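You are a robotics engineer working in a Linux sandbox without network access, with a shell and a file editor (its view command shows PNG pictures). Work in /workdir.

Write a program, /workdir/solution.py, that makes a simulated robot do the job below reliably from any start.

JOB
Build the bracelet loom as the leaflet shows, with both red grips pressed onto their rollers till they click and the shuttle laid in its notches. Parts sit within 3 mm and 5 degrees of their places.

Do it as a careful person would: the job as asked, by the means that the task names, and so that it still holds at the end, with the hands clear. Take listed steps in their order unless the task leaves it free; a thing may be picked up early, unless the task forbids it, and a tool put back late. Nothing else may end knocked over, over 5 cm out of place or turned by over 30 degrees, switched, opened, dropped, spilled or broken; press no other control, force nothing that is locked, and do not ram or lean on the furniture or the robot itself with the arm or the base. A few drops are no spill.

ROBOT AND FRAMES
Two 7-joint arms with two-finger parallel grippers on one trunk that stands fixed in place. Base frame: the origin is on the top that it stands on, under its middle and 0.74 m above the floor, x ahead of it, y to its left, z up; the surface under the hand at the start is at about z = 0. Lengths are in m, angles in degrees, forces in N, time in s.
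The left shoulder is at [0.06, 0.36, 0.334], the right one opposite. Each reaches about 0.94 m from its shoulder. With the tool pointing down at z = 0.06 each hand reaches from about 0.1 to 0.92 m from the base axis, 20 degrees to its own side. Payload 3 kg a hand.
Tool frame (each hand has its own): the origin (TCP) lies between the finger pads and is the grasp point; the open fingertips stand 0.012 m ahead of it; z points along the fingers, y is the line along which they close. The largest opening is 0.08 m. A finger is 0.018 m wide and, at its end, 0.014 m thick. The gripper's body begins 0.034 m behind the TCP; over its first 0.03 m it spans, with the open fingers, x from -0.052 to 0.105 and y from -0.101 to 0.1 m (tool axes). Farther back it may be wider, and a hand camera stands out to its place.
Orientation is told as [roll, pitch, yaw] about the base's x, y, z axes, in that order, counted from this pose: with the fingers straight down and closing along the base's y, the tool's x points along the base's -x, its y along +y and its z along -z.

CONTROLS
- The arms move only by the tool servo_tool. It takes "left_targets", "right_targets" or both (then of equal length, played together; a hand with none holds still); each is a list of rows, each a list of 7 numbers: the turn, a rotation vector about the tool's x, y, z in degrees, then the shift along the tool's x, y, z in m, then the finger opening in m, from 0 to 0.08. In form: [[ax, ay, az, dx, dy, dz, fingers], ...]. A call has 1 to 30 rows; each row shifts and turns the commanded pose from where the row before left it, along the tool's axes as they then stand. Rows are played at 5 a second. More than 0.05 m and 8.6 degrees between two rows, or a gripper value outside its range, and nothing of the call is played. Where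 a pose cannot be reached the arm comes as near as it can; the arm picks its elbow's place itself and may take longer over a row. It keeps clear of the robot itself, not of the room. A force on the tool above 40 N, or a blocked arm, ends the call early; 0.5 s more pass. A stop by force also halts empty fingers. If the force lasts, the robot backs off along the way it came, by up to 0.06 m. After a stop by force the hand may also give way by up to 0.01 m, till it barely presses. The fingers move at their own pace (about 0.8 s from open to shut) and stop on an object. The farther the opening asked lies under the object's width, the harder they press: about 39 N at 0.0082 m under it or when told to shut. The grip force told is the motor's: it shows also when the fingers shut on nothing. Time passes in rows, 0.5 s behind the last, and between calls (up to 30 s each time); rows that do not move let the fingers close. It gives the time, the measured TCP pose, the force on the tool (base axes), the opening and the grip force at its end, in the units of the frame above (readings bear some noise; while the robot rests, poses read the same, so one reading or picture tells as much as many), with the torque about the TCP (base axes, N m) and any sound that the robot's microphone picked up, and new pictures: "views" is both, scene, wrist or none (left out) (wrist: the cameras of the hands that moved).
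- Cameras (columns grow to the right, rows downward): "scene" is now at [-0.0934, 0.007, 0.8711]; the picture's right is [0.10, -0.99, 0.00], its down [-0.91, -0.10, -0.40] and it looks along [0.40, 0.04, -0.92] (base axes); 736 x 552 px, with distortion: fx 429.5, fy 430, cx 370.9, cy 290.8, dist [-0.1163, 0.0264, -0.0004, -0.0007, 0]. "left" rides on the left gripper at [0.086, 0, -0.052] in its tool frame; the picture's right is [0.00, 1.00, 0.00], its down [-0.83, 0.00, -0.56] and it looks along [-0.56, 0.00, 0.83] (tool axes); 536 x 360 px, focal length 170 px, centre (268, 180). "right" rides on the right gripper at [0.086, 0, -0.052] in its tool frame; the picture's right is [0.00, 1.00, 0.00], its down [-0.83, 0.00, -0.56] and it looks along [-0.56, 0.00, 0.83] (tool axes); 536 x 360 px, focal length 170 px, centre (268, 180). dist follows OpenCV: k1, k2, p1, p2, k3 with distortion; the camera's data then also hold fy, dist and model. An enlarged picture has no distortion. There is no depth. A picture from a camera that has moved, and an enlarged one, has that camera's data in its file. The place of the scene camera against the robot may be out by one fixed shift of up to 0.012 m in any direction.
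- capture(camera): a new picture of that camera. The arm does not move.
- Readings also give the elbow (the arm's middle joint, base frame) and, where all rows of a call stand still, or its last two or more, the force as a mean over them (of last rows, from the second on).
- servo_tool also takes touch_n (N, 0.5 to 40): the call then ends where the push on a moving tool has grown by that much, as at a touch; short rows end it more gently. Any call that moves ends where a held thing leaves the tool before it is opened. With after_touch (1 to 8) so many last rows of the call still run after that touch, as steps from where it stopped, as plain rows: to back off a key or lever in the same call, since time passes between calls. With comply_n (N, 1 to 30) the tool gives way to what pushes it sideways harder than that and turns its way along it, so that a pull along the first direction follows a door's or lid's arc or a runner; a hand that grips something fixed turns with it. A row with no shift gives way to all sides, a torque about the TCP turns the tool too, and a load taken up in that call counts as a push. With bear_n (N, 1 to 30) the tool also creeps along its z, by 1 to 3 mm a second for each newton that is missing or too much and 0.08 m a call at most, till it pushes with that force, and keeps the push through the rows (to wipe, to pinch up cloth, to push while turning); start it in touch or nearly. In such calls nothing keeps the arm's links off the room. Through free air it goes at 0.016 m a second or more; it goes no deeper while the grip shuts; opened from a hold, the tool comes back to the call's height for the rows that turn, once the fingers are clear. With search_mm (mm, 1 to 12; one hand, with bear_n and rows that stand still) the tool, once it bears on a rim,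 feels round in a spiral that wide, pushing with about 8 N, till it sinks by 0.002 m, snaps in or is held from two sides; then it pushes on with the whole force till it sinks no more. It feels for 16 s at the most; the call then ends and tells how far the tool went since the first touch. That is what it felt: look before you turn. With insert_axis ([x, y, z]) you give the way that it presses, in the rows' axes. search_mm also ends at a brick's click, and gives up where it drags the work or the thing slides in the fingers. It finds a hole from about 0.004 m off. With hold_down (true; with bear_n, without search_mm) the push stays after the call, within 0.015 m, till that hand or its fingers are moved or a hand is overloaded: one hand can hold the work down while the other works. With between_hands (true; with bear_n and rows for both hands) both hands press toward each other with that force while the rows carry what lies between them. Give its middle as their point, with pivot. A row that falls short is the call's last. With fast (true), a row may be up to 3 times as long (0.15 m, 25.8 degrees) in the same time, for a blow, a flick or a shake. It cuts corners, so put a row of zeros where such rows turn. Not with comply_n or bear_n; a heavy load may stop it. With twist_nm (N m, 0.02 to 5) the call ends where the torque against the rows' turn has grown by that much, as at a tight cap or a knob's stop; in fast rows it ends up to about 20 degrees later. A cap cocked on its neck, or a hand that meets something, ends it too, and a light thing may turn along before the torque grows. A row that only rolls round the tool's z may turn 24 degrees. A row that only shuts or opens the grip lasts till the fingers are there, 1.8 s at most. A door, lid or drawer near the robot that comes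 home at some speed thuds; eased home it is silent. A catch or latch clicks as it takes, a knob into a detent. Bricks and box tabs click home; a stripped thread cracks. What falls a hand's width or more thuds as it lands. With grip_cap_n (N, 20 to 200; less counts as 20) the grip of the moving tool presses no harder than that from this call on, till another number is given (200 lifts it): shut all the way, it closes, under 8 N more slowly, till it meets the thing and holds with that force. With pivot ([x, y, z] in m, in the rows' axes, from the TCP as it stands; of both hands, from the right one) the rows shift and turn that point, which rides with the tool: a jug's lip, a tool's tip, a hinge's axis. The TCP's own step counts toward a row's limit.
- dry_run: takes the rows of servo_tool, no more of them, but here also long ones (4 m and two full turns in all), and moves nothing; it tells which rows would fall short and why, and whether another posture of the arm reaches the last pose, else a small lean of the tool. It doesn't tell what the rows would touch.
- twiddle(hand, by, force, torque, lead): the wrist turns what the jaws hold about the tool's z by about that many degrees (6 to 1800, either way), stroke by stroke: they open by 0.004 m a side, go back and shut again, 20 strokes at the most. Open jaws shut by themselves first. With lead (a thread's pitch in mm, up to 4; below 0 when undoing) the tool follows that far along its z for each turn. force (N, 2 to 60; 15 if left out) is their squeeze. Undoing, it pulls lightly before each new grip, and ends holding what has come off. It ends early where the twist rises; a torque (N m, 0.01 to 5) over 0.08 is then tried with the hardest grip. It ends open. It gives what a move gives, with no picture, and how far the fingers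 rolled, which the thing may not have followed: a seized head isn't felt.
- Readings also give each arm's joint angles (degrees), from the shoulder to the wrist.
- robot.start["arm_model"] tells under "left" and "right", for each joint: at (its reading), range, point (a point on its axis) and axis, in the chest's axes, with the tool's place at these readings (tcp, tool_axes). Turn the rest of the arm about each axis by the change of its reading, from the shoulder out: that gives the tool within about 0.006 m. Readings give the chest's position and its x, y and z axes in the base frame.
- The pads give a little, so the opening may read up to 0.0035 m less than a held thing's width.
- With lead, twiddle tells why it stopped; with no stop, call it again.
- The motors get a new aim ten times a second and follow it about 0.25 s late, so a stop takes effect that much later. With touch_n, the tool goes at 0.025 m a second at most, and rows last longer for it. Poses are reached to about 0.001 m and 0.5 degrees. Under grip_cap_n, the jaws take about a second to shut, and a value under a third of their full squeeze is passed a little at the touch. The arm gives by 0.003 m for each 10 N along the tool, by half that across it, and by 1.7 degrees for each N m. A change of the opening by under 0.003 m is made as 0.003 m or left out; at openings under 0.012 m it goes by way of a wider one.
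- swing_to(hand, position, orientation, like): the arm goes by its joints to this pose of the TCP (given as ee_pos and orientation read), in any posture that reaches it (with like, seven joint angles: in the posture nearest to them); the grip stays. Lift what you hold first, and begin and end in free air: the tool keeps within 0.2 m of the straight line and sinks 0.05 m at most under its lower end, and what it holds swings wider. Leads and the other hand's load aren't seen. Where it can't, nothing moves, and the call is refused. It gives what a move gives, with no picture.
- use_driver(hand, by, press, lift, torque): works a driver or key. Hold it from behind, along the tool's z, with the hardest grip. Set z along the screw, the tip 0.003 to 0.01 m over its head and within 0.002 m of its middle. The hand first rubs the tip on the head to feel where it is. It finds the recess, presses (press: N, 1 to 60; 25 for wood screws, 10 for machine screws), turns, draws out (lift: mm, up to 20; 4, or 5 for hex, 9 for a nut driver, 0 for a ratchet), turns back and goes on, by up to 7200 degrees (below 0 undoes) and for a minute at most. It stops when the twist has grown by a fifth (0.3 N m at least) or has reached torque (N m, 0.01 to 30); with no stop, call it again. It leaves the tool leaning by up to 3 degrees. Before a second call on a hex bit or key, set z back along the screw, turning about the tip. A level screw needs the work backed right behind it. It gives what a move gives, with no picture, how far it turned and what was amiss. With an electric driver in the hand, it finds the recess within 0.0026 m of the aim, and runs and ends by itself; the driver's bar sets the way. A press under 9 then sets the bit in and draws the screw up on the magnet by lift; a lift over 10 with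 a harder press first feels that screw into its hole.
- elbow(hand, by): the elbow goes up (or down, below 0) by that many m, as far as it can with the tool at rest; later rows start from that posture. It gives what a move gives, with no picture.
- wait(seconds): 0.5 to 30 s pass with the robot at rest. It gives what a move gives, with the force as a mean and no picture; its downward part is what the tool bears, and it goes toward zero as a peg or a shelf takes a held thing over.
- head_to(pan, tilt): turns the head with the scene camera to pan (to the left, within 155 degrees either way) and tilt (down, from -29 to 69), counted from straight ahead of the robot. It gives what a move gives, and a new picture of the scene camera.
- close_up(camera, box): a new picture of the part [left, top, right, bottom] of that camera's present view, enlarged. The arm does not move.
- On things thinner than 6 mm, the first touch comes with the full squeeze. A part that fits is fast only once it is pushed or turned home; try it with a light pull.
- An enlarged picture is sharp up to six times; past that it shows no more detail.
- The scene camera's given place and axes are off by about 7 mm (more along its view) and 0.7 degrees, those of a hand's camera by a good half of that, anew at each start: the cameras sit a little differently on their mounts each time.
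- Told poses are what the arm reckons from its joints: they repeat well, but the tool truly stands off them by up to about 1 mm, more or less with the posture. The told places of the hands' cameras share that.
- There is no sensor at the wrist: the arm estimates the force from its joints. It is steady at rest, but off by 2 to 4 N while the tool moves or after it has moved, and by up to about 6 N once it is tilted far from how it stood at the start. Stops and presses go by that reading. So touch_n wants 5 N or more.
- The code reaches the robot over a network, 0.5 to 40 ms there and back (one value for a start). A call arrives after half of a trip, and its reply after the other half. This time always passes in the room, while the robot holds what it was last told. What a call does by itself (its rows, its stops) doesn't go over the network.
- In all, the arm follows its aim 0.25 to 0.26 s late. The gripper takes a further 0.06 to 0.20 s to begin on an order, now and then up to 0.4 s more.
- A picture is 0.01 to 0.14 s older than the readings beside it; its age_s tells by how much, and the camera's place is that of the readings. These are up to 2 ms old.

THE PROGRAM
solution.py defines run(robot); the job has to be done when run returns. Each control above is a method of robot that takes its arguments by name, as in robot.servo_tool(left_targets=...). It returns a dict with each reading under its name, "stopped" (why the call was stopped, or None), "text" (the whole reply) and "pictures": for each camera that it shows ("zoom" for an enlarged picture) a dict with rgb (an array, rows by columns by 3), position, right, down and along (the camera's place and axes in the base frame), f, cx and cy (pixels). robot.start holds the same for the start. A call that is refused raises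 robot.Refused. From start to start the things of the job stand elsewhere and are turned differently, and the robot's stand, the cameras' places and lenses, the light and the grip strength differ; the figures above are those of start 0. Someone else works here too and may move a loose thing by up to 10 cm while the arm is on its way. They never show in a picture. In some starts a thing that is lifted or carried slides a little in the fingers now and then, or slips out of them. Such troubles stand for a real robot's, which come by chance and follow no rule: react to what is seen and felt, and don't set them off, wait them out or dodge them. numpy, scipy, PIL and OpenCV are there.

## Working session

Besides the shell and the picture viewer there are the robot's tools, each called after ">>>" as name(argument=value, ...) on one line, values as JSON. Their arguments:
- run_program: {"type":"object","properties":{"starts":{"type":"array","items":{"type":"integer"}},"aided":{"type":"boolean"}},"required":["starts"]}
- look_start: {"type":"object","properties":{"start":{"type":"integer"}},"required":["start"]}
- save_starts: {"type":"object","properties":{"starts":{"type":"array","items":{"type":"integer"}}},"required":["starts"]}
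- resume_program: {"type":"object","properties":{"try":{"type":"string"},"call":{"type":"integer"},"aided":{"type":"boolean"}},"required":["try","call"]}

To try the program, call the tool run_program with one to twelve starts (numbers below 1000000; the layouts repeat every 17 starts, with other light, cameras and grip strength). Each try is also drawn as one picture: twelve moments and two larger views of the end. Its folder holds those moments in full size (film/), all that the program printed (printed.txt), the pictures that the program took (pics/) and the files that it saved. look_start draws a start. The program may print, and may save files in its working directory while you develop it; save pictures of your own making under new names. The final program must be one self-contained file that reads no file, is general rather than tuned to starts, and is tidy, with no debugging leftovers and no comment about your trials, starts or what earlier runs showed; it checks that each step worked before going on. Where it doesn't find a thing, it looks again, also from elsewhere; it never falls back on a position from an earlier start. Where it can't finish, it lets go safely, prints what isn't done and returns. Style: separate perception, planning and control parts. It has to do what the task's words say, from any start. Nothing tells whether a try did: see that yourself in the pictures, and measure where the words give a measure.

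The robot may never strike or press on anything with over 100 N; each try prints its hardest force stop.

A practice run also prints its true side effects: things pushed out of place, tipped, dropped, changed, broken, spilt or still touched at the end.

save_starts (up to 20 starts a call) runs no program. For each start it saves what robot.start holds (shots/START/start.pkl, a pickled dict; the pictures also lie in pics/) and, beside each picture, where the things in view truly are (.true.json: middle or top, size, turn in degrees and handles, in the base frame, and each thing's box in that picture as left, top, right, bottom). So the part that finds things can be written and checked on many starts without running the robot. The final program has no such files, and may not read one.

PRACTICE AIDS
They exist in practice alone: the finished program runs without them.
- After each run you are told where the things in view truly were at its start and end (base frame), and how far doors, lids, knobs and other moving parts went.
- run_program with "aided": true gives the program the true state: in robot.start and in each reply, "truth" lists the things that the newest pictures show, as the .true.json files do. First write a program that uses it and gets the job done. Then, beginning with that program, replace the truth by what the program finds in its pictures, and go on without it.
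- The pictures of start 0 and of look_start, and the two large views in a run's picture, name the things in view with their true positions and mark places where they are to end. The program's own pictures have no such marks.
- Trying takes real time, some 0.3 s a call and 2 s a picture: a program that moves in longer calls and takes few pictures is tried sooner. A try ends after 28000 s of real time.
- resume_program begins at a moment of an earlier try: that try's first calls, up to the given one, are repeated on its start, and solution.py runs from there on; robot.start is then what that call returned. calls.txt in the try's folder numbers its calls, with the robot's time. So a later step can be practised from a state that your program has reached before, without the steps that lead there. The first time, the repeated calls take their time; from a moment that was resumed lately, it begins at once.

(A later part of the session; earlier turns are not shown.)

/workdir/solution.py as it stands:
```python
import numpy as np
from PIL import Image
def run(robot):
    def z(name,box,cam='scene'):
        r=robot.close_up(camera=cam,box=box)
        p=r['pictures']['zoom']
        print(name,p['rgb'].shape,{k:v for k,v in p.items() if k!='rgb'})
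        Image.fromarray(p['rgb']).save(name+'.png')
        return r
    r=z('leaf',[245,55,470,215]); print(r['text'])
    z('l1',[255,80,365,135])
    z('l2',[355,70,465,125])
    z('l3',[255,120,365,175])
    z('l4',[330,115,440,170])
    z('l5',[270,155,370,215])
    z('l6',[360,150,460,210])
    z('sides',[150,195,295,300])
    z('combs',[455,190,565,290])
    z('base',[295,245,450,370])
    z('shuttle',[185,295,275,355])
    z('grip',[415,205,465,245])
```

>>> run_program(starts=[8], aided=true)

```text
start 8: the program ran to its end; ended at 3 s after 12 calls; force stops 0; side effects: none; picture: runs/002_start8/film.png
truly, at the start (base frame, m): loom base middle [0.255, -0.031, 0.011], turned -62.0 degrees; loom side middle [0.386, 0.271, 0.04], turned -81.0 degrees; warp roller middle [0.413, -0.42, 0.013], turned -94.0 degrees; warp comb middle [0.33, -0.321, 0.022], turned -93.0 degrees; loom side middle [0.45, 0.282, 0.04], turned -81.0 degrees; warp roller middle [0.233, -0.409, 0.013], turned -102.0 degrees; warp comb middle [0.38, -0.323, 0.022], turned -93.0 degrees; heddle middle [0.434, -0.326, 0.042], turned -93.0 degrees; shuttle middle [0.246, 0.268, 0.009], turned -67.0 degrees; roller grip middle [0.44, -0.198, 0.011], turned 39.0 degrees; roller grip middle [0.382, -0.602, 0.011], turned 166.0 degrees; leaflet middle [0.611, -0.041, 0.133], turned -90.0 degrees; parts rest middle [0.382, -0.323, 0.009], turned -93.0 degrees
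truly, at the end (base frame, m): loom base middle [0.255, -0.031, 0.011], turned -62.0 degrees; loom side middle [0.386, 0.271, 0.04], turned -81.0 degrees; warp roller middle [0.413, -0.42, 0.013], turned -94.0 degrees; warp comb middle [0.33, -0.321, 0.022], turned -93.0 degrees; loom side middle [0.45, 0.282, 0.04], turned -81.0 degrees; warp roller middle [0.233, -0.409, 0.013], turned -102.0 degrees; warp comb middle [0.38, -0.323, 0.022], turned -93.0 degrees; heddle middle [0.434, -0.326, 0.042], turned -93.0 degrees; shuttle middle [0.246, 0.268, 0.009], turned -67.0 degrees; roller grip middle [0.44, -0.198, 0.011], turned 39.0 degrees; roller grip middle [0.382, -0.602, 0.011], turned 166.0 degrees; leaflet middle [0.611, -0.041, 0.133], turned -90.0 degrees; parts rest middle [0.382, -0.323, 0.009], turned -93.0 degrees
': array([-0.0962, -0.9954,  0.    ]), 'down': array([-0.9048,  0.0875, -0.4167]), 'along': array([ 0.4147, -0.0401, -0.9091]), 'f': 2875.8, 'cx': 105.3, 'cy': 1557.7, 'age_s': 0.019}
l3 (550, 736, 3) {'position': array([-0.0917, -0.0066,  0.8723]), 'right': array([-0.0962, -0.9954,  0.    ]), 'down': array([-0.9048,  0.0875, -0.4167]), 'along': array([ 0.4147, -0.0401, -0.9091]), 'f': 2900.2, 'cx': 774.7, 'cy': 1225.6, 'age_s': 0.026}
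l4 (550, 736, 3) {'position': array([-0.0917, -0.0066,  0.8723]), 'right': array([-0.0962, -0.9954,  0.    ]), 'down': array([-0.9048,  0.0875, -0.4167]), 'along': array([ 0.4147, -0.0401, -0.9091]), 'f': 2915.0, 'cx': 272.7, 'cy': 1262.2, 'age_s': 0.024}
l5 (550, 736, 3) {'position': array([-0.0917, -0.0066,  0.8723]), 'right': array([-0.0962, -0.9954,  0.    ]), 'down': array([-0.9048,  0.0875, -0.4167]), 'along': array([ 0.4147, -0.0401, -0.9091]), 'f': 3217.3, 'cx': 742.1, 'cy': 1048.9, 'age_s': 0.031}
l6 (550, 736, 3) {'position': array([-0.0917, -0.0066,  0.8723]), 'right': array([-0.0962, -0.9954,  0.    ]), 'down': array([-0.9048,  0.0875, -0.4167]), 'along': array([ 0.4147, -0.0401, -0.9091]), 'f': 3217.3, 'cx': 79.7, 'cy': 1085.7, 'age_s': 0.028}
sides (550, 736, 3) {'position': array([-0.0917, -0.0066,  0.8723]), 'right': array([-0.0962, -0.9954,  0.    ]), 'down': array([-0.9048,  0.0875, -0.4167]), 'along': array([ 0.4147, -0.0401, -0.9091]), 'f': 2149.6, 'cx': 1103.9, 'cy': 491.3, 'age_s': 0.032}
combs (550, 736, 3) {'position': array([-0.0917, -0.0066,  0.8723]), 'right': array([-0.0962, -0.9954,  0.    ]), 'down': array([-0.9048,  0.0875, -0.4167]), 'along': array([ 0.4147, -0.0401, -0.9091]), 'f': 2379.0, 'cx': -393.3, 'cy': 554.4, 'age_s': 0.026}
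base (550, 736, 3) {'position': array([-0.0917, -0.0066,  0.8723]), 'right': array([-0.0962, -0.9954,  0.    ]), 'down': array([-0.9048,  0.0875, -0.4167]), 'along': array([ 0.4147, -0.0401, -0.9091]), 'f': 1945.7, 'cx': 360.5, 'cy': 201.3, 'age_s': 0.029}
shuttle (550, 736, 3) {'position': array([-0.0917, -0.0066,  0.8723]), 'right': array([-0.0962, -0.9954,  0.    ]), 'down': array([-0.9048,  0.0875, -0.4167]), 'along': array([ 0.4147, -0.0401, -0.9091]), 'f': 3493.8, 'cx': 1493.7, 'cy': 0.5, 'age_s': 0.033}
grip (550, 736, 3) {'position': array([-0.0917, -0.0066,  0.8723]), 'right': array([-0.0962, -0.9954,  0.    ]), 'down': array([-0.9048,  0.0875, -0.4167]), 'along': array([ 0.4147, -0.0401, -0.9091]), 'f': 5936.6, 'cx': -562.0, 'cy': 1158.9, 'age_s': 0.037}
```

```bash
cd /workdir && ls -R runs | head -60; head -c 2500 runs/002_start8/printed.txt; cat runs/002_start8/calls.txt | head -5; cat > /workdir/mont.py <<'E'
import sys
from PIL import Image
out=sys.argv[1]; cols=int(sys.argv[2]); fs=sys.argv[3:]
ims=[Image.open(f).convert('RGB') for f in fs]
w=max(i.width for i in ims); h=max(i.height for i in ims)
rows=(len(ims)+cols-1)//cols
W=Image.new('RGB',(w*cols,h*rows))
for k,i in enumerate(ims): W.paste(i,(w*(k%cols),h*(k//cols)))
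W.save(out)
E
```

```text
runs:
002_start8

runs/002_start8:
base.png
calls.txt
combs.png
film
film.png
grip.png
l1.png
l2.png
l3.png
l4.png
l5.png
l6.png
leaf.png
pics
printed.txt
shuttle.png
sides.png
solution.py

runs/002_start8/film:
00_0s.png
01_0s.png
02_0s.png
03_0s.png
04_0s.png
05_0s.png
06_3s.png
07_3s.png
08_3s.png
09_3s.png
10_3s.png
11_3s.png

runs/002_start8/pics:
000_left.json
000_left.png
000_right.json
000_right.png
000_scene.json
000_scene.png
001_zoom.json
001_zoom.png
002_zoom.json
002_zoom.png
003_zoom.json
003_zoom.png
004_zoom.json
004_zoom.png
005_zoom.json
005_zoom.png
006_zoom.json
006_zoom.png
007_zoom.json
007_zoom.png
008_zoom.json
008_zoom.png
leaf (550, 736, 3) {'position': array([-0.0917, -0.0066,  0.8723]), 'right': array([-0.0962, -0.9954,  0.    ]), 'down': array([-0.9048,  0.0875, -0.4167]), 'along': array([ 0.4147, -0.0401, -0.9091]), 'f': 1396.7, 'cx': 411.9, 'cy': 780.1, 'age_s': 0.038}
3.14 times; it has an f, cx and cy of its own
l1 (550, 736, 3) {'position': array([-0.0917, -0.0066,  0.8723]), 'right': array([-0.0962, -0.9954,  0.    ]), 'down': array([-0.9048,  0.0875, -0.4167]), 'along': array([ 0.4147, -0.0401, -0.9091]), 'f': 2873.3, 'cx': 774.3, 'cy': 1488.8, 'age_s': 0.025}
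l2 (550, 736, 3) {'position': array([-0.0917, -0.0066,  0.8723]), 'right': array([-0.0962, -0.9954,  0.    ]), 'down': array([-0.9048,  0.0875, -0.4167]), 'along': array([ 0.4147, -0.0401, -0.9091]), 'f': 2875.8, 'cx': 105.3, 'cy': 1557.7, 'age_s': 0.019}
l3 (550, 736, 3) {'position': array([-0.0917, -0.0066,  0.8723]), 'right': array([-0.0962, -0.9954,  0.    ]), 'down': array([-0.9048,  0.0875, -0.4167]), 'along': array([ 0.4147, -0.0401, -0.9091]), 'f': 2900.2, 'cx': 774.7, 'cy': 1225.6, 'age_s': 0.026}
l4 (550, 736, 3) {'position': array([-0.0917, -0.0066,  0.8723]), 'right': array([-0.0962, -0.9954,  0.    ]), 'down': array([-0.9048,  0.0875, -0.4167]), 'along': array([ 0.4147, -0.0401, -0.9091]), 'f': 2915.0, 'cx': 272.7, 'cy': 1262.2, 'age_s': 0.024}
l5 (550, 736, 3) {'position': array([-0.0917, -0.0066,  0.8723]), 'right': array([-0.0962, -0.9954,  0.    ]), 'down': array([-0.9048,  0.0875, -0.4167]), 'along': array([ 0.4147, -0.0401, -0.9091]), 'f': 3217.3, 'cx': 742.1, 'cy': 1048.9, 'age_s': 0.031}
l6 (550, 736, 3) {'position': array([-0.0917, -0.0066,  0.8723]), 'right': array([-0.0962, -0.9954,  0.    ]), 'down': array([-0.9048,  0.0875, -0.4167]), 'along': array([ 0.4147, -0.0401, -0.9091]), 'f': 3217.3, 'cx': 79.7, 'cy': 1085.7, 'age_s': 0.028}
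sides (550, 736, 3) {'position': array([-0.0917, -0.0066,  0.8723]), 'right': array([-0.0962, -0.9954,  0.    ]), 'down': array([-0.9048,  0.0875, -0.4167]), 'along': array([ 0.4147, -0.0401, -0.9091]), 'f': 2149.6, 'cx': 1103.9, 'cy': 491.3, 'age_s': 0.032}
combs (550, 736, 3) {'position': array([-0.0917, -0.0066,  0.8723]), 'right': array([-0.0962, -0.9954,  0.    ]), 'down': array([-0.9048,  0.0875, -0.4167]), 'along': array([ 0.4147, -0.0401, -0.9091]), 'f': 2379.0, 'cx': -393.3, 'cy': 554.4, 'age_s': 0.026}
base (550, 736, 3) {'position': array([-0.0917, -0.0066,  0.8723]), 'right': array([-0.0962, -0.9954,  0.    ]), 'down': array([-0.9048,  0.08751 0.0 s close_up
2 0.3 s close_up
3 0.5 s close_up
4 0.8 s close_up
5 1.0 s close_up
```

```bash
cd /workdir/runs/002_start8 && python3 ../../mont.py /tmp/a.png 2 l1.png l2.png l3.png l4.png l5.png l6.png && python3 ../../mont.py /tmp/b.png 2 sides.png combs.png base.png shuttle.png grip.png leaf.png
```

```text
(no output)
```

View /tmp/a.png

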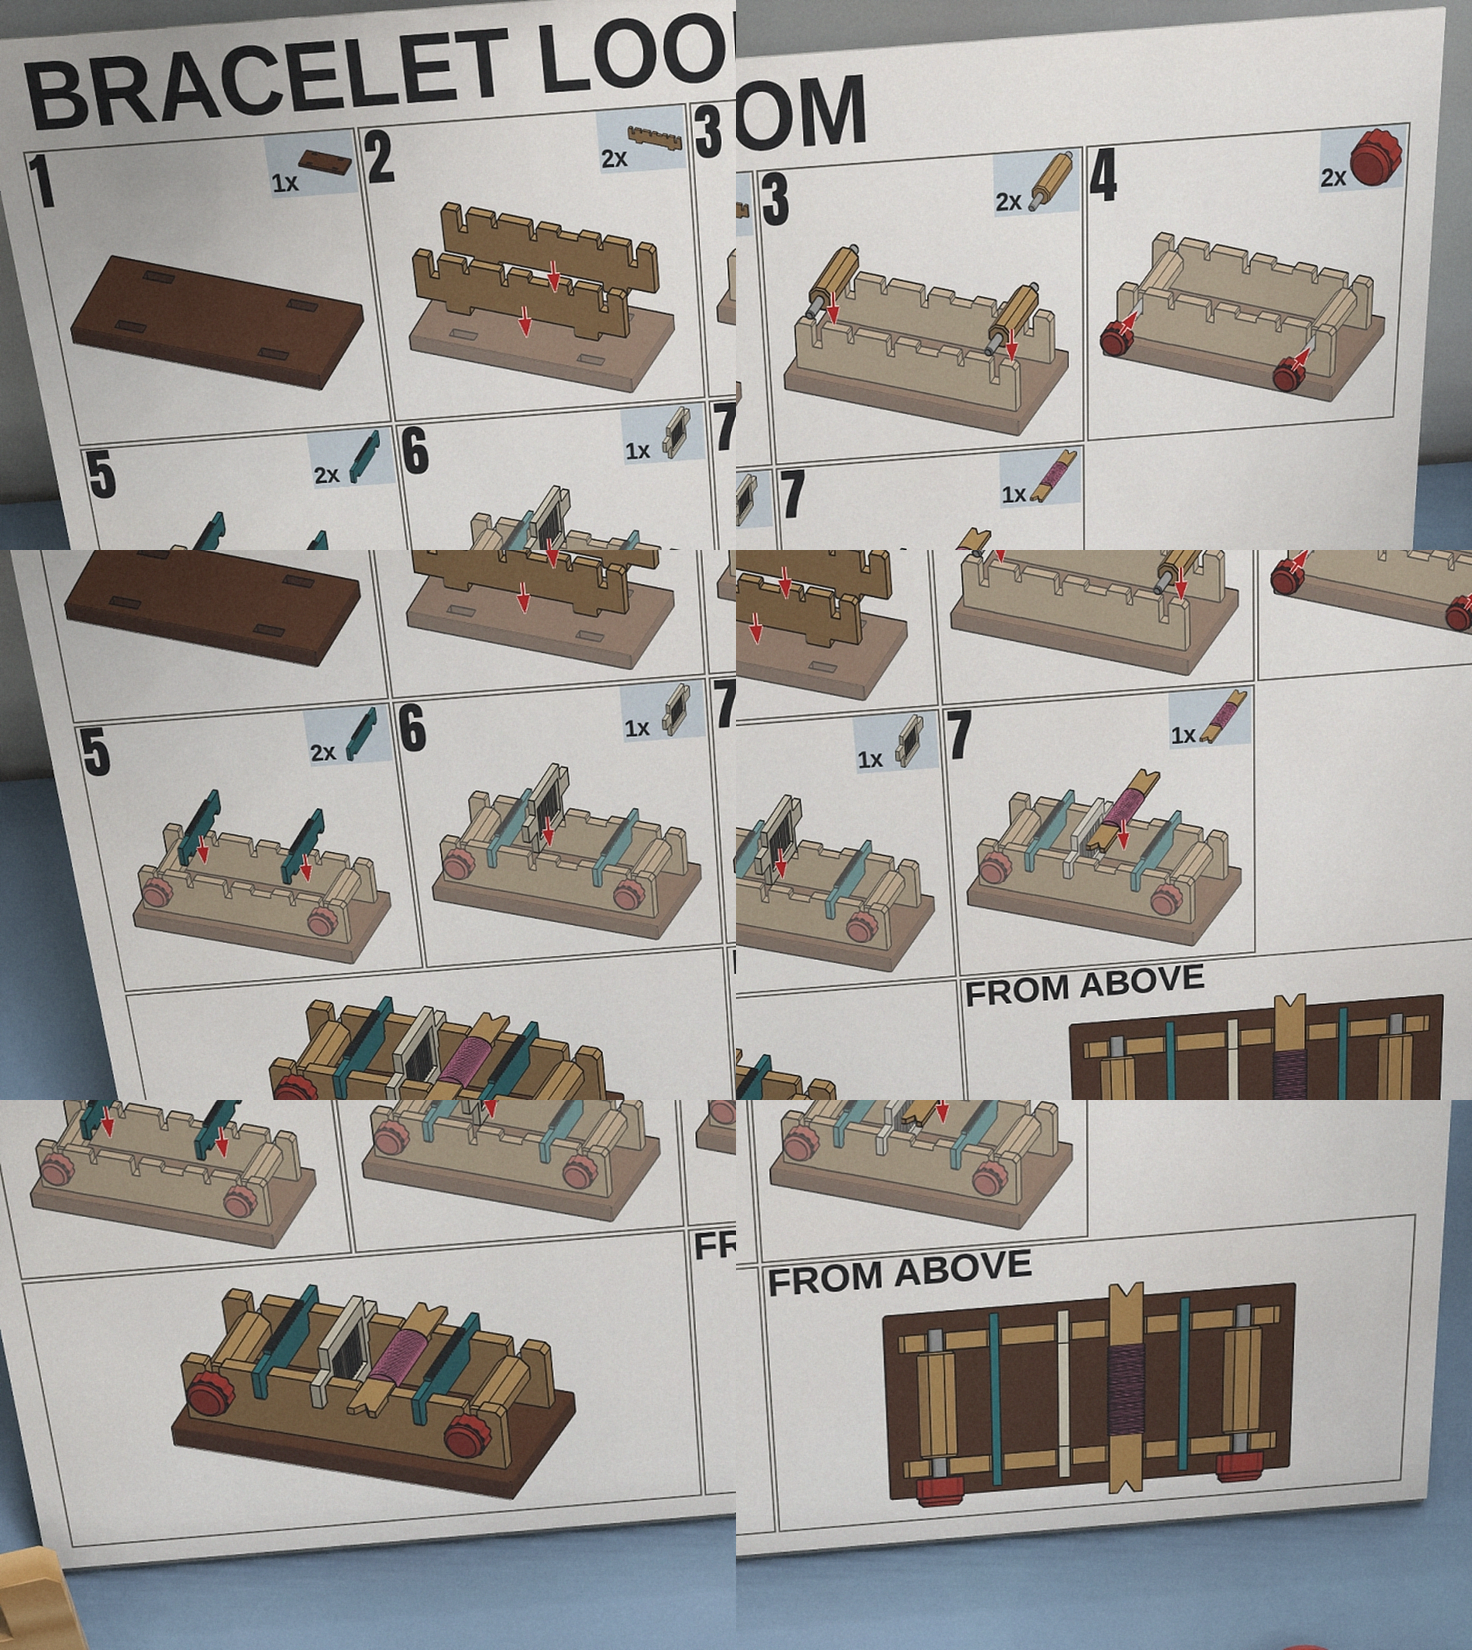

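View /tmp/b.png

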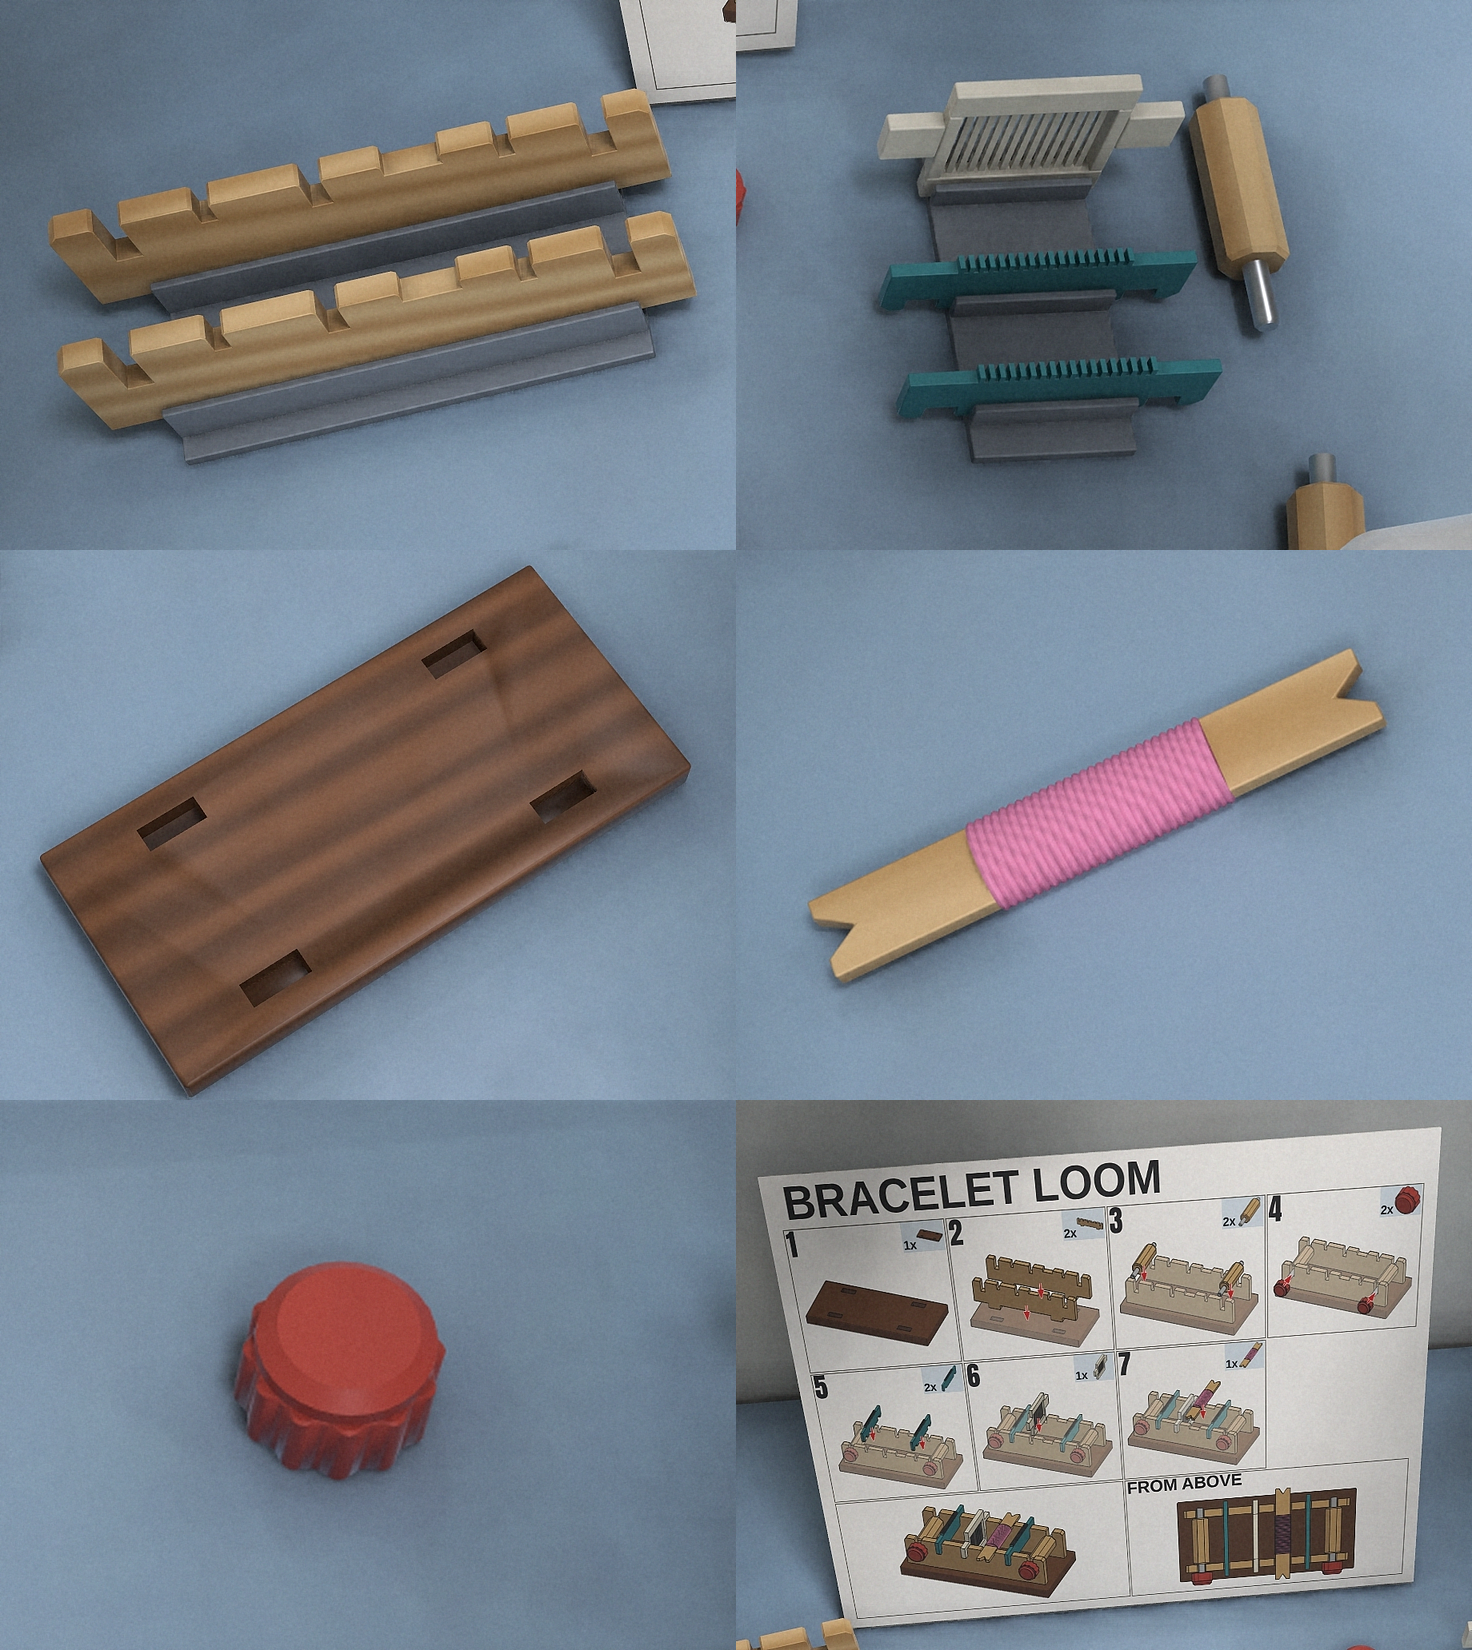

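```bash
mkdir -p /workdir/dev && cd /workdir && cat > dev/lib0.py <<'E'
import numpy as np, pickle, time
from scipy.spatial.transform import Rotation as Rot
from PIL import Image
R0=np.diag([-1.,1,-1])
def rot(ax,deg): return Rot.from_euler(ax,deg,degrees=True).as_matrix()
def pose(p=(0,0,0),R=None):
    T=np.eye(4); T[:3,3]=p
    if R is not None: T[:3,:3]=R
    return T
def down(p,yaw=0,tilt=0): return pose(p,rot('z',yaw)@R0@rot('y',tilt))
inv=np.linalg.inv
class Rb:
    def __init__(s,robot):
        s.r=robot; s.last=robot.start; s.f={h:s.last[h+'_finger_gap'] if s.last[h+'_grasp_force']<3 else 0 for h in('left','right')}; s.n=0; s.shots=[]
    def T(s,h): return pose(s.last[h+'_ee_pos'],rot('xyz',s.last[h+'_orientation'])@R0)
    def rows(s,A,B,f,step=0.04,turn=8):
        rv=Rot.from_matrix(A[:3,:3].T@B[:3,:3]).as_rotvec(); d=B[:3,3]-A[:3,3]
        n=max(1,int(np.ceil(max(np.linalg.norm(d)/step,np.degrees(np.linalg.norm(rv))/turn))))
        out=[]
        for i in range(n):
            R=A[:3,:3]@Rot.from_rotvec(rv*i/n).as_matrix()
            out.append([*np.degrees(rv/n).tolist(),*(R.T@d/n).tolist(),f])
        return out
    def go(s,h,T,f=None,step=0.04,turn=8,verbose=False,**kw):
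        if f is not None: s.f[h]=f
        rows=s.rows(s.T(h),T,s.f[h],step,turn)
        for i in range(0,len(rows),30):
            s.last=s.r.servo_tool(**{h+'_targets':rows[i:i+30]},**kw)
            if s.last['stopped']: print('STOP',s.last['stopped']); break
        E=inv(T)@s.T(h)
        print(h,'t',s.last['time_s'],'at',s.last[h+'_ee_pos'],'err',(E[:3,3]*1000).round(1),np.degrees(Rot.from_matrix(E[:3,:3]).as_rotvec()).round(2),'F',s.last[h+'_force'],'q',s.last[h+'_joint angles'],'gap',s.last[h+'_finger_gap'])
        if verbose: print(s.last['text'])
    def grip(s,h,f):
        s.f[h]=f
        s.last=s.r.servo_tool(**{h+'_targets':[[0,0,0,0,0,0,f]]*2})
        print('grip',s.last[h+'_finger_gap'],s.last[h+'_grasp_force'],s.last[h+'_force'],s.last['stopped'])
    def snap(s,name,cam,box=None):
        if box is None: r=s.r.capture(camera=cam); p=r['pictures'][cam]
        else: r=s.r.close_up(camera=cam,box=box); p=r['pictures']['zoom']
        p=dict(p,cam=cam,name=name,TL=s.T('left'),TR=s.T('right'),truth=r.get('truth'))
        s.shots.append(p); Image.fromarray(p['rgb']).save(name+'.png')
        return r
    def save(s): pickle.dump(s.shots,open('shots.pkl','wb'))
CAM=pose([0.086,0,-0.052],np.array([[0,1,0],[-0.8265,0,-0.563],[-0.563,0,0.8265]]).T)
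def look(target,dist,yaw,tilt=0):
    T=down([0,0,0],yaw,tilt); C=T@CAM
    T[:3,3]=np.array(target)-C[:3,2]*dist-C[:3,3]
    return T
E
cat > dev/e1.py <<'E'
def run(robot):
    b=Rb(robot); t0=time.time()
    print(robot.start['truth'][:2] if isinstance(robot.start['truth'],list) else robot.start['truth'])
    b.go('right',down([0.35,-0.35,0.3],0),verbose=True)
    print(b.last.keys())
    c=[0.225,0.032,0.022]
    for i,(yaw,tilt,d) in enumerate([(-90,20,0.22),(-30,10,0.25),(-150,20,0.2),(0,25,0.22),(-200,25,0.25)]):
        b.go('left',look(c,d,yaw,tilt))
        r=b.snap(f'L{i}','left'); b.snap(f'Lz{i}','left',[98,66,438,294])
    print(r.keys(), r['text'])
    b.go('left',down([0.3,0.2,0.25],-90))
    b.go('left',down([0.35,0.3,0.25],0))
    for i,(yaw,tilt,d) in enumerate([(90,20,0.22),(30,10,0.25),(150,20,0.2)]):
        b.go('right',look(c,d,yaw,tilt))
        r=b.snap(f'R{i}','right'); b.snap(f'Rz{i}','right',[98,66,438,294])
    b.go('right',down([0.35,-0.3,0.25],0))
    b.snap('S','scene'); b.snap('Sz','scene',[290,250,470,392])
    for p in ([0.233,-0.409,0.013],[0.165,-0.301,0.013],[0.28,-0.36,0.013],[0.35,0.25,0.25]):
        A=b.T('right'); B=down(np.add(p,[0,0,0.1])); C=down(p)
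        r=robot.dry_run(right_targets=b.rows(A,B,0.08,1,180)+b.rows(B,C,0.08,1,180))
        print(r)
    # pick the side
    b.go('left',down([0.391,0.31,0.15],-69),0.04)
    b.snap('sideabove','left')
    b.go('left',down([0.391,0.31,0.052],-69),step=0.02)
    b.grip('left',0)
    b.snap('sideheld0','left',[0,0,536,360])
    b.go('left',down([0.391,0.31,0.2],-69),step=0.02)
    b.snap('sideheld1','left',[88,0,448,360])
    b.go('left',down([0.33,0.12,0.22],0))
    b.go('right',down([0.33,-0.2,0.25],90))
    b.go('right',look([0.33,0.12,0.21],0.22,90,-50))
    b.snap('sideview','right'); b.snap('sideviewz','right',[158,106,378,254])
    b.snap('sideviewz1','right',[160,140,280,220]);b.snap('sideviewz2','right',[256,140,376,220])
    b.snap('S2','scene')
    b.save(); print(time.time()-t0)
E
cat dev/lib0.py dev/e1.py > solution.py
```

```text
(no output)
```

>>> run_program(starts=[0], aided=true)

```text
start 0: the program ran to its end; ended at 54 s after 49 calls; force stops 0; side effects: loom side is still touched; picture: runs/003_start0/film.png
truly, at the start (base frame, m): loom base middle [0.225, 0.032, 0.011], turned 176.0 degrees; loom side middle [0.391, 0.31, 0.04], turned -69.0 degrees; warp roller middle [0.326, -0.308, 0.013], turned -105.0 degrees; warp comb middle [0.323, -0.193, 0.022], turned -78.0 degrees; loom side middle [0.451, 0.333, 0.04], turned -69.0 degrees; warp roller middle [0.369, -0.399, 0.013], turned -98.0 degrees; warp comb middle [0.372, -0.183, 0.022], turned -78.0 degrees; heddle middle [0.426, -0.171, 0.042], turned -78.0 degrees; shuttle middle [0.075, 0.21, 0.009], turned -38.0 degrees; roller grip middle [0.247, -0.089, 0.011], turned -89.0 degrees; roller grip middle [0.149, -0.113, 0.011], turned 160.0 degrees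; leaflet middle [0.634, 0.05, 0.133], turned -90.0 degrees; parts rest middle [0.421, 0.321, 0.014], turned -69.0 degrees; parts rest middle [0.374, -0.182, 0.009], turned -78.0 degrees
truly, at the end (base frame, m): loom base middle [0.225, 0.032, 0.011], turned 176.0 degrees; loom side middle [0.33, 0.121, 0.208], turned 0.0 degrees; warp roller middle [0.326, -0.308, 0.013], turned -105.0 degrees; warp comb middle [0.323, -0.193, 0.022], turned -78.0 degrees; loom side middle [0.452, 0.333, 0.04], turned -69.0 degrees; warp roller middle [0.369, -0.399, 0.013], turned -98.0 degrees; warp comb middle [0.372, -0.183, 0.022], turned -78.0 degrees; heddle middle [0.426, -0.171, 0.042], turned -78.0 degrees; shuttle middle [0.075, 0.21, 0.009], turned -38.0 degrees; roller grip middle [0.247, -0.089, 0.011], turned -89.0 degrees; roller grip middle [0.149, -0.113, 0.011], turned 160.0 degrees; parts rest middle [0.421, 0.321, 0.014], turned -69.0 degrees; parts rest middle [0.374, -0.182, 0.009], turned -78.0 degrees; leaflet middle [0.634, 0.05, 0.133], turned -90.0 degrees
], 'size': [0.124, 0.006, 0.032], 'yaw': -78.0, 'tilt': 0, 'foot_top_z': [0.006, 0.038]}, {'name': 'loom side', 'centre': [0.451, 0.333, 0.04], 'size': [0.26, 0.012, 0.068], 'yaw': -69.0, 'tilt': 0, 'foot_top_z': [0.006, 0.074]}, {'name': 'warp roller', 'centre': [0.369, -0.399, 0.013], 'size': [0.026, 0.026, 0.121], 'yaw': -98.0, 'tilt': 90, 'foot_top_z': [0.0, 0.026]}, {'name': 'warp comb', 'centre': [0.372, -0.183, 0.022], 'size': [0.124, 0.006, 0.032], 'yaw': -78.0, 'tilt': 0, 'foot_top_z': [0.006, 0.038]}, {'name': 'heddle', 'centre': [0.426, -0.171, 0.042], 'size': [0.12, 0.008, 0.072], 'yaw': -78.0, 'tilt': 0, 'foot_top_z': [0.006, 0.078]}, {'name': 'shuttle', 'centre': [0.075, 0.21, 0.009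], 'size': [0.15, 0.025, 0.017], 'yaw': -38.0, 'tilt': 0, 'foot_top_z': [0.0, 0.017]}, {'name': 'roller grip', 'centre': [0.247, -0.089, 0.011], 'size': [0.034, 0.034, 0.021], 'yaw': -89.0, 'tilt': 0, 'foot_top_z': [0.0, 0.021]}, {'name': 'roller grip', 'centre': [0.149, -0.113, 0.011], 'size': [0.034, 0.034, 0.021], 'yaw': 160.0, 'tilt': 0, 'foot_top_z': [0.0, 0.021]}, {'name': 'parts rest', 'centre': [0.421, 0.321, 0.014], 'size': [0.21, 0.109, 0.028], 'yaw': -69.0, 'tilt': 0, 'foot_top_z': [0.0, 0.028]}, {'name': 'parts rest', 'centre': [0.374, -0.182, 0.009], 'size': [0.066, 0.149, 0.018], 'yaw': -78.0, 'tilt': 0, 'foot_top_z': [0.0, 0.018]}, {'name': 'leaflet', 'centre': [0.634, 0.05, 0.133], 'size': [0.42, 0.193, 0.265], 'yaw': -90.0, 'tilt': 0, 'foot_top_z': [0.0, 0.265]}], 'pictures': {}}
left t 40.8 at [0.3915, 0.3099, 0.1506] err [-0.3  0.4 -0.6] [-0.1  0.2  0.2] F [0.1, 0.9, 0.8] q [-5.4, -15.6, 16.5, 167.6, 9.0, 27.6, -66.6] gap 0.04
left t 42.4 at [0.3918, 0.3108, 0.0518] err [0.5 1.  0.2] [-0.1  0.2  0.2] F [-0.5, 0.0, 1.2] q [-5.9, 9.2, 9.6, 165.4, -18.3, 5.8, -47.4] gap 0.04
grip 0.0119 39.2 [-0.6, -0.5, 1.2] None
left t 46.0 at [0.3905, 0.3102, 0.2002] err [ 0.4 -0.4 -0.2] [-0.2  0.1 -0.3] F [0.6, 0.2, -2.0] q [-8.6, -26.2, 20.0, 166.0, 13.4, 39.4, -69.6] gap 0.0119
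left t 48.4 at [0.3299, 0.12, 0.2204] err [ 0.1  0.  -0.4] [ 0.5  0.1 -0.2] F [-0.3, 2.2, -1.3] q [-5.2, -33.1, 50.5, 158.8, 34.6, 49.1, 16.2] gap 0.0119
right t 51.3 at [0.3306, -0.1988, 0.2498] err [-1.2 -0.6  0.2] [0.1 0.4 0.1] F [1.3, -2.0, -1.4] q [36.5, -36.7, -6.2, 165.9, -5.3, 50.8, -55.0] gap 0.0799
right t 53.2 at [0.3294, -0.0047, 0.2653] err [-0.1  0.6 -1.2] [ 0.02 -0.2  -0.06] F [1.8, -0.8, 1.2] q [108.8, -35.9, -56.3, 159.9, 63.5, 2.6, -105.6] gap 0.0799
84.92848062515259
```

```bash
cd /workdir/runs/003_start0 && cut -c1-700 printed.txt | sed "s/'truth': .*//" | head -48; python3 ../../mont.py /tmp/a.png 3 L0.png Lz0.png sideabove.png sideheld0.png sideheld1.png sideview.png sideviewz.png sideviewz1.png sideviewz2.png
```

```text
[{'name': 'loom base', 'centre': [0.225, 0.032, 0.011], 'size': [0.28, 0.132, 0.022], 'yaw': 176.0, 'tilt': 0, 'foot_top_z': [0.0, 0.022]}, {'name': 'loom side', 'centre': [0.391, 0.31, 0.04], 'size': [0.26, 0.012, 0.068], 'yaw': -69.0, 'tilt': 0, 'foot_top_z': [0.006, 0.074]}]
right t 1.9 at [0.3494, -0.3497, 0.2997] err [0.6 0.3 0.3] [ 0.  -0.2  0. ] F [1.0, 0.6, -1.5] q [5.9, -47.8, -3.9, 164.8, -3.3, 62.8, 4.8] gap 0.0799
time_s: 1.9
left_ee_pos: [0.5633, 0.2713, 0.2631]
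left_orientation: [0.1, 0.0, 0.0]
left_force: [0.2, 0.6, -0.3]
left_ft_torque: [0.0, -0.02, 0.07]
left_finger_gap: 0.0799
left_grasp_force: 0.1
left_joint angles: [5.6, -1.4, 4.4, 131.0, 0.0, 50.3, 10.0]
left_elbow: [0.134, 0.346, 0.6521]
right_ee_pos: [0.3494, -0.3497, 0.2997]
right_orientation: [0.0, -0.2, 0.0]
right_force: [1.0, 0.6, -1.5]
right_ft_torque: [0.04, 0.19, -0.03]
right_finger_gap: 0.0799
right_grasp_force: 0.0
right_joint angles: [5.9, -47.8, -3.9, 164.8, -3.3, 62.8, 4.8]
right_elbow: [-0.1181, -0.3841, 0.6068]
right joints allow a turn about the tool's z of: [150.0, -260.0]
chest position: [-0.0001, -0.0001, 0.3341]
chest axes: [[1.0, -0.0002, 0.0], [0.0002, 1.0, 0.0], [0.0, 0.0, 1.0]]
head pan, tilt: [6.0, 66.4]
dict_keys(['stopped', 'text', 'time_s', 'left_ee_pos', 'left_orientation', 'left_force', 'left_ft_torque', 'left_finger_gap', 'left_grasp_force', 'left_joint angles', 'left_elbow', 'right_ee_pos', 'right_orientation', 'right_force', 'right_ft_torque', 'right_finger_gap', 'right_grasp_force', 'right_joint angles', 'right_elbow', "right joints allow a turn about the tool's z of", 'chest position', 'chest axes', 'head pan, tilt', 'truth', 'pictures'])
left t 4.9 at [0.2251, 0.0237, 0.157] err [0.5 0.1 0.1] [-0.   0.1  0. ] F [0.5, 0.5, -0.3] q [35.1, -1.9, 31.8, 147.6, -8.5, 52.9, -16.9] gap 0.0799
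left t 7.2 at [0.2015, 0.045, 0.1839] err [-0.2 -0.5 -0.2] [ 0.02 -0.3  -0.1 ] F [-0.3, 0.3, -1.1] q [35.2, -18.2, 30.6, 158.9, 20.0, 46.9, 19.0] gap 0.0799
left t 11.2 at [0.2131, 0.0255, 0.1373] err [ 0.1 -0.3  0.3] [-0.07 -0.2   0.19] F [0.5, 1.8, 0.8] q [38.1, -6.0, 32.5, 158.4, -30.1, 34.0, -53.6] gap 0.0799
left t 15.8 at [0.2456, 0.0317, 0.156] err [ 0.1 -0.3 -0.3] [-0.12 -0.1  -0.18] F [-0.6, -0.2, -1.3] q [28.8, -2.3, 24.8, 149.3, 26.8, 51.6, 33.4] gap 0.0799
left t 19.6 at [0.2197, 0.0366, 0.1764] err [ 4.6 -2.5 11.9] [-18.38  -0.2   38.9 ] F [0.6, -0.6, 0.2] q [15.6, -31.2, 68.1, 167.4, 89.8, 19.2, 118.1] gap 0.0799
dict_keys(['stopped', 'text', 'taken', 'truth', 'pictures']) taken
left t 20.5 at [0.2205, 0.0364, 0.1764] err [-163.6  -79.5   73.6] [-33.1    7.65 149.51] F [0.0, -0.7, 0.4] q [14.6, -32.2, 69.0, 167.4, 90.0, 20.2, 118.5] gap 0.0799
left t 24.1 at [0.349, 0.3008, 0.2511] err [ 1.   0.8 -1.1] [0.3 0.1 0.1] F [-0.6, -1.6, 0.2] q [-11.6, -45.0, 25.9, 168.1, 22.2, 56.0, -5.6] gap 0.0799
right t 27.1 at [0.2245, 0.0407, 0.1584] err [ 0.6  0.5 -1.3] [-0.2   0.   -0.28] F [-0.3, -2.6, -1.5] q [42.8, 7.6, 27.0, 135.9, -11.8, 57.0, -11.8] gap 0.0799
right t 29.5 at [0.2017, 0.0184, 0.1829] err [-0.2 -0.1  0.9] [-0.29 -0.4   0.49] F [0.5, -0.7, -1.1] q [41.5, -6.9, 26.6, 149.2, 12.9, 45.2, 28.4] gap 0.0799
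right t 33.4 at [0.213, 0.0386, 0.138] err [ 0.2  0.3 -0.4] [-0.1  -0.3  -0.57] F [-0.7, -0.7, 0.5] q [43.1, 4.2, 29.9, 146.4, -34.3, 40.1, -48.9] gap 0.0799
right t 38.0 at [0.3482, -0.3007, 0.2508] err [ 1.8 -0.7 -0.8] [ 0.  -0.3  0. ] F [1.9, -1.1, -2.0] q [9.1, -42.1, 3.0, 169.3, 2.4, 52.5, 9.9] gap 0.0799
{'stopped': None, 'text': "right hand would fall short: row 1, 2 (row 1: the arm would meet the robot's body; short by 0.144 m and 0.0 degrees; no clear posture reaches the last pose from here; it does with the tool turned by [0.0, 30.0, 0.0] degrees about the base axes)", 'right hand would fall short': "row 1, 2 (row 1: the arm would meet the robot's body; short by 0.144 m and 0.0 degrees; no clear posture reaches the last pose from here; it does with the tool turned by [0.0, 30.0, 0.0] degrees about the base axes)", 
{'stopped': None, 'text': "right hand would fall short: row 1, 2 (row 1: the arm would meet the robot's body; short by 0.166 m and 0.0 degrees; no clear posture reaches the last pose from here)", 'right hand would fall short': "row 1, 2 (row 1: the arm would meet the robot's body; short by 0.166 m and 0.0 degrees; no clear posture reaches the last pose from here)", 
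{'stopped': None, 'text': "right hand would fall short: row 1, 2 (row 1: the arm would meet the robot's body; short by 0.089 m and 0.0 degrees; another posture of the arm reaches the last pose)", 'right hand would fall short': "row 1, 2 (row 1: the arm would meet the robot's body; short by 0.089 m and 0.0 degrees; another posture of the arm reaches the last pose)", 
{'stopped': None, 'text': 'right hand would fall short: row 1, 2 (row 1: the arm would meet the other arm; short by 0.103 m and 0.0 degrees; no clear posture reaches the last pose from here; it does with the tool turned by [30.0, 0.0, 0.0] degrees about the base axes)', 'right hand would fall short': 'row 1, 2 (row 1: the arm would meet the other arm; short by 0.103 m and 0.0 degrees; no clear posture reaches the last pose from here; it does with the tool turned by [30.0, 0.0, 0.0] degrees about the base axes)', 
left t 40.8 at [0.3915, 0.3099, 0.1506] err [-0.3  0.4 -0.6] [-0.1  0.2  0.2] F [0.1, 0.9, 0.8] q [-5.4, -15.6, 16.5, 167.6, 9.0, 27.6, -66.6] gap 0.04
left t 42.4 at [0.3918, 0.3108, 0.0518] err [0.5 1.  0.2] [-0.1  0.2  0.2] F [-0.5, 0.0, 1.2] q [-5.9, 9.2, 9.6, 165.4, -18.3, 5.8, -47.4] gap 0.04
grip 0.0119 39.2 [-0.6, -0.5, 1.2] None
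left t 46.0 at [0.3905, 0.3102, 0.2002] err [ 0.4 -0.4 -0.2] [-0.2  0.1 -0.3] F [0.6, 0.2, -2.0] q [-8.6, -26.2, 20.0, 166.0, 13.4, 39.4, -69.6] gap 0.0119
left t 48.4 at [0.3299, 0.12, 0.2204] err [ 0.1  0.  -0.4] [ 0.5  0.1 -0.2] F [-0.3, 2.2, -1.3] q [-5.2, -33.1, 50.5, 158.8, 34.6, 49.1, 16.2] gap 0.0119
right t 51.3 at [0.3306, -0.1988, 0.2498] err [-1.2 -0.6  0.2] [0.1 0.4 0.1] F [1.3, -2.0, -1.4] q [36.5, -36.7, -6.2, 165.9, -5.3, 50.8, -55.0] gap 0.0799
right t 53.2 at [0.3294, -0.0047, 0.2653] err [-0.1  0.6 -1.2] [ 0.02 -0.2  -0.06] F [1.8, -0.8, 1.2] q [108.8, -35.9, -56.3, 159.9, 63.5, 2.6, -105.6] gap 0.0799
84.92848062515259
```

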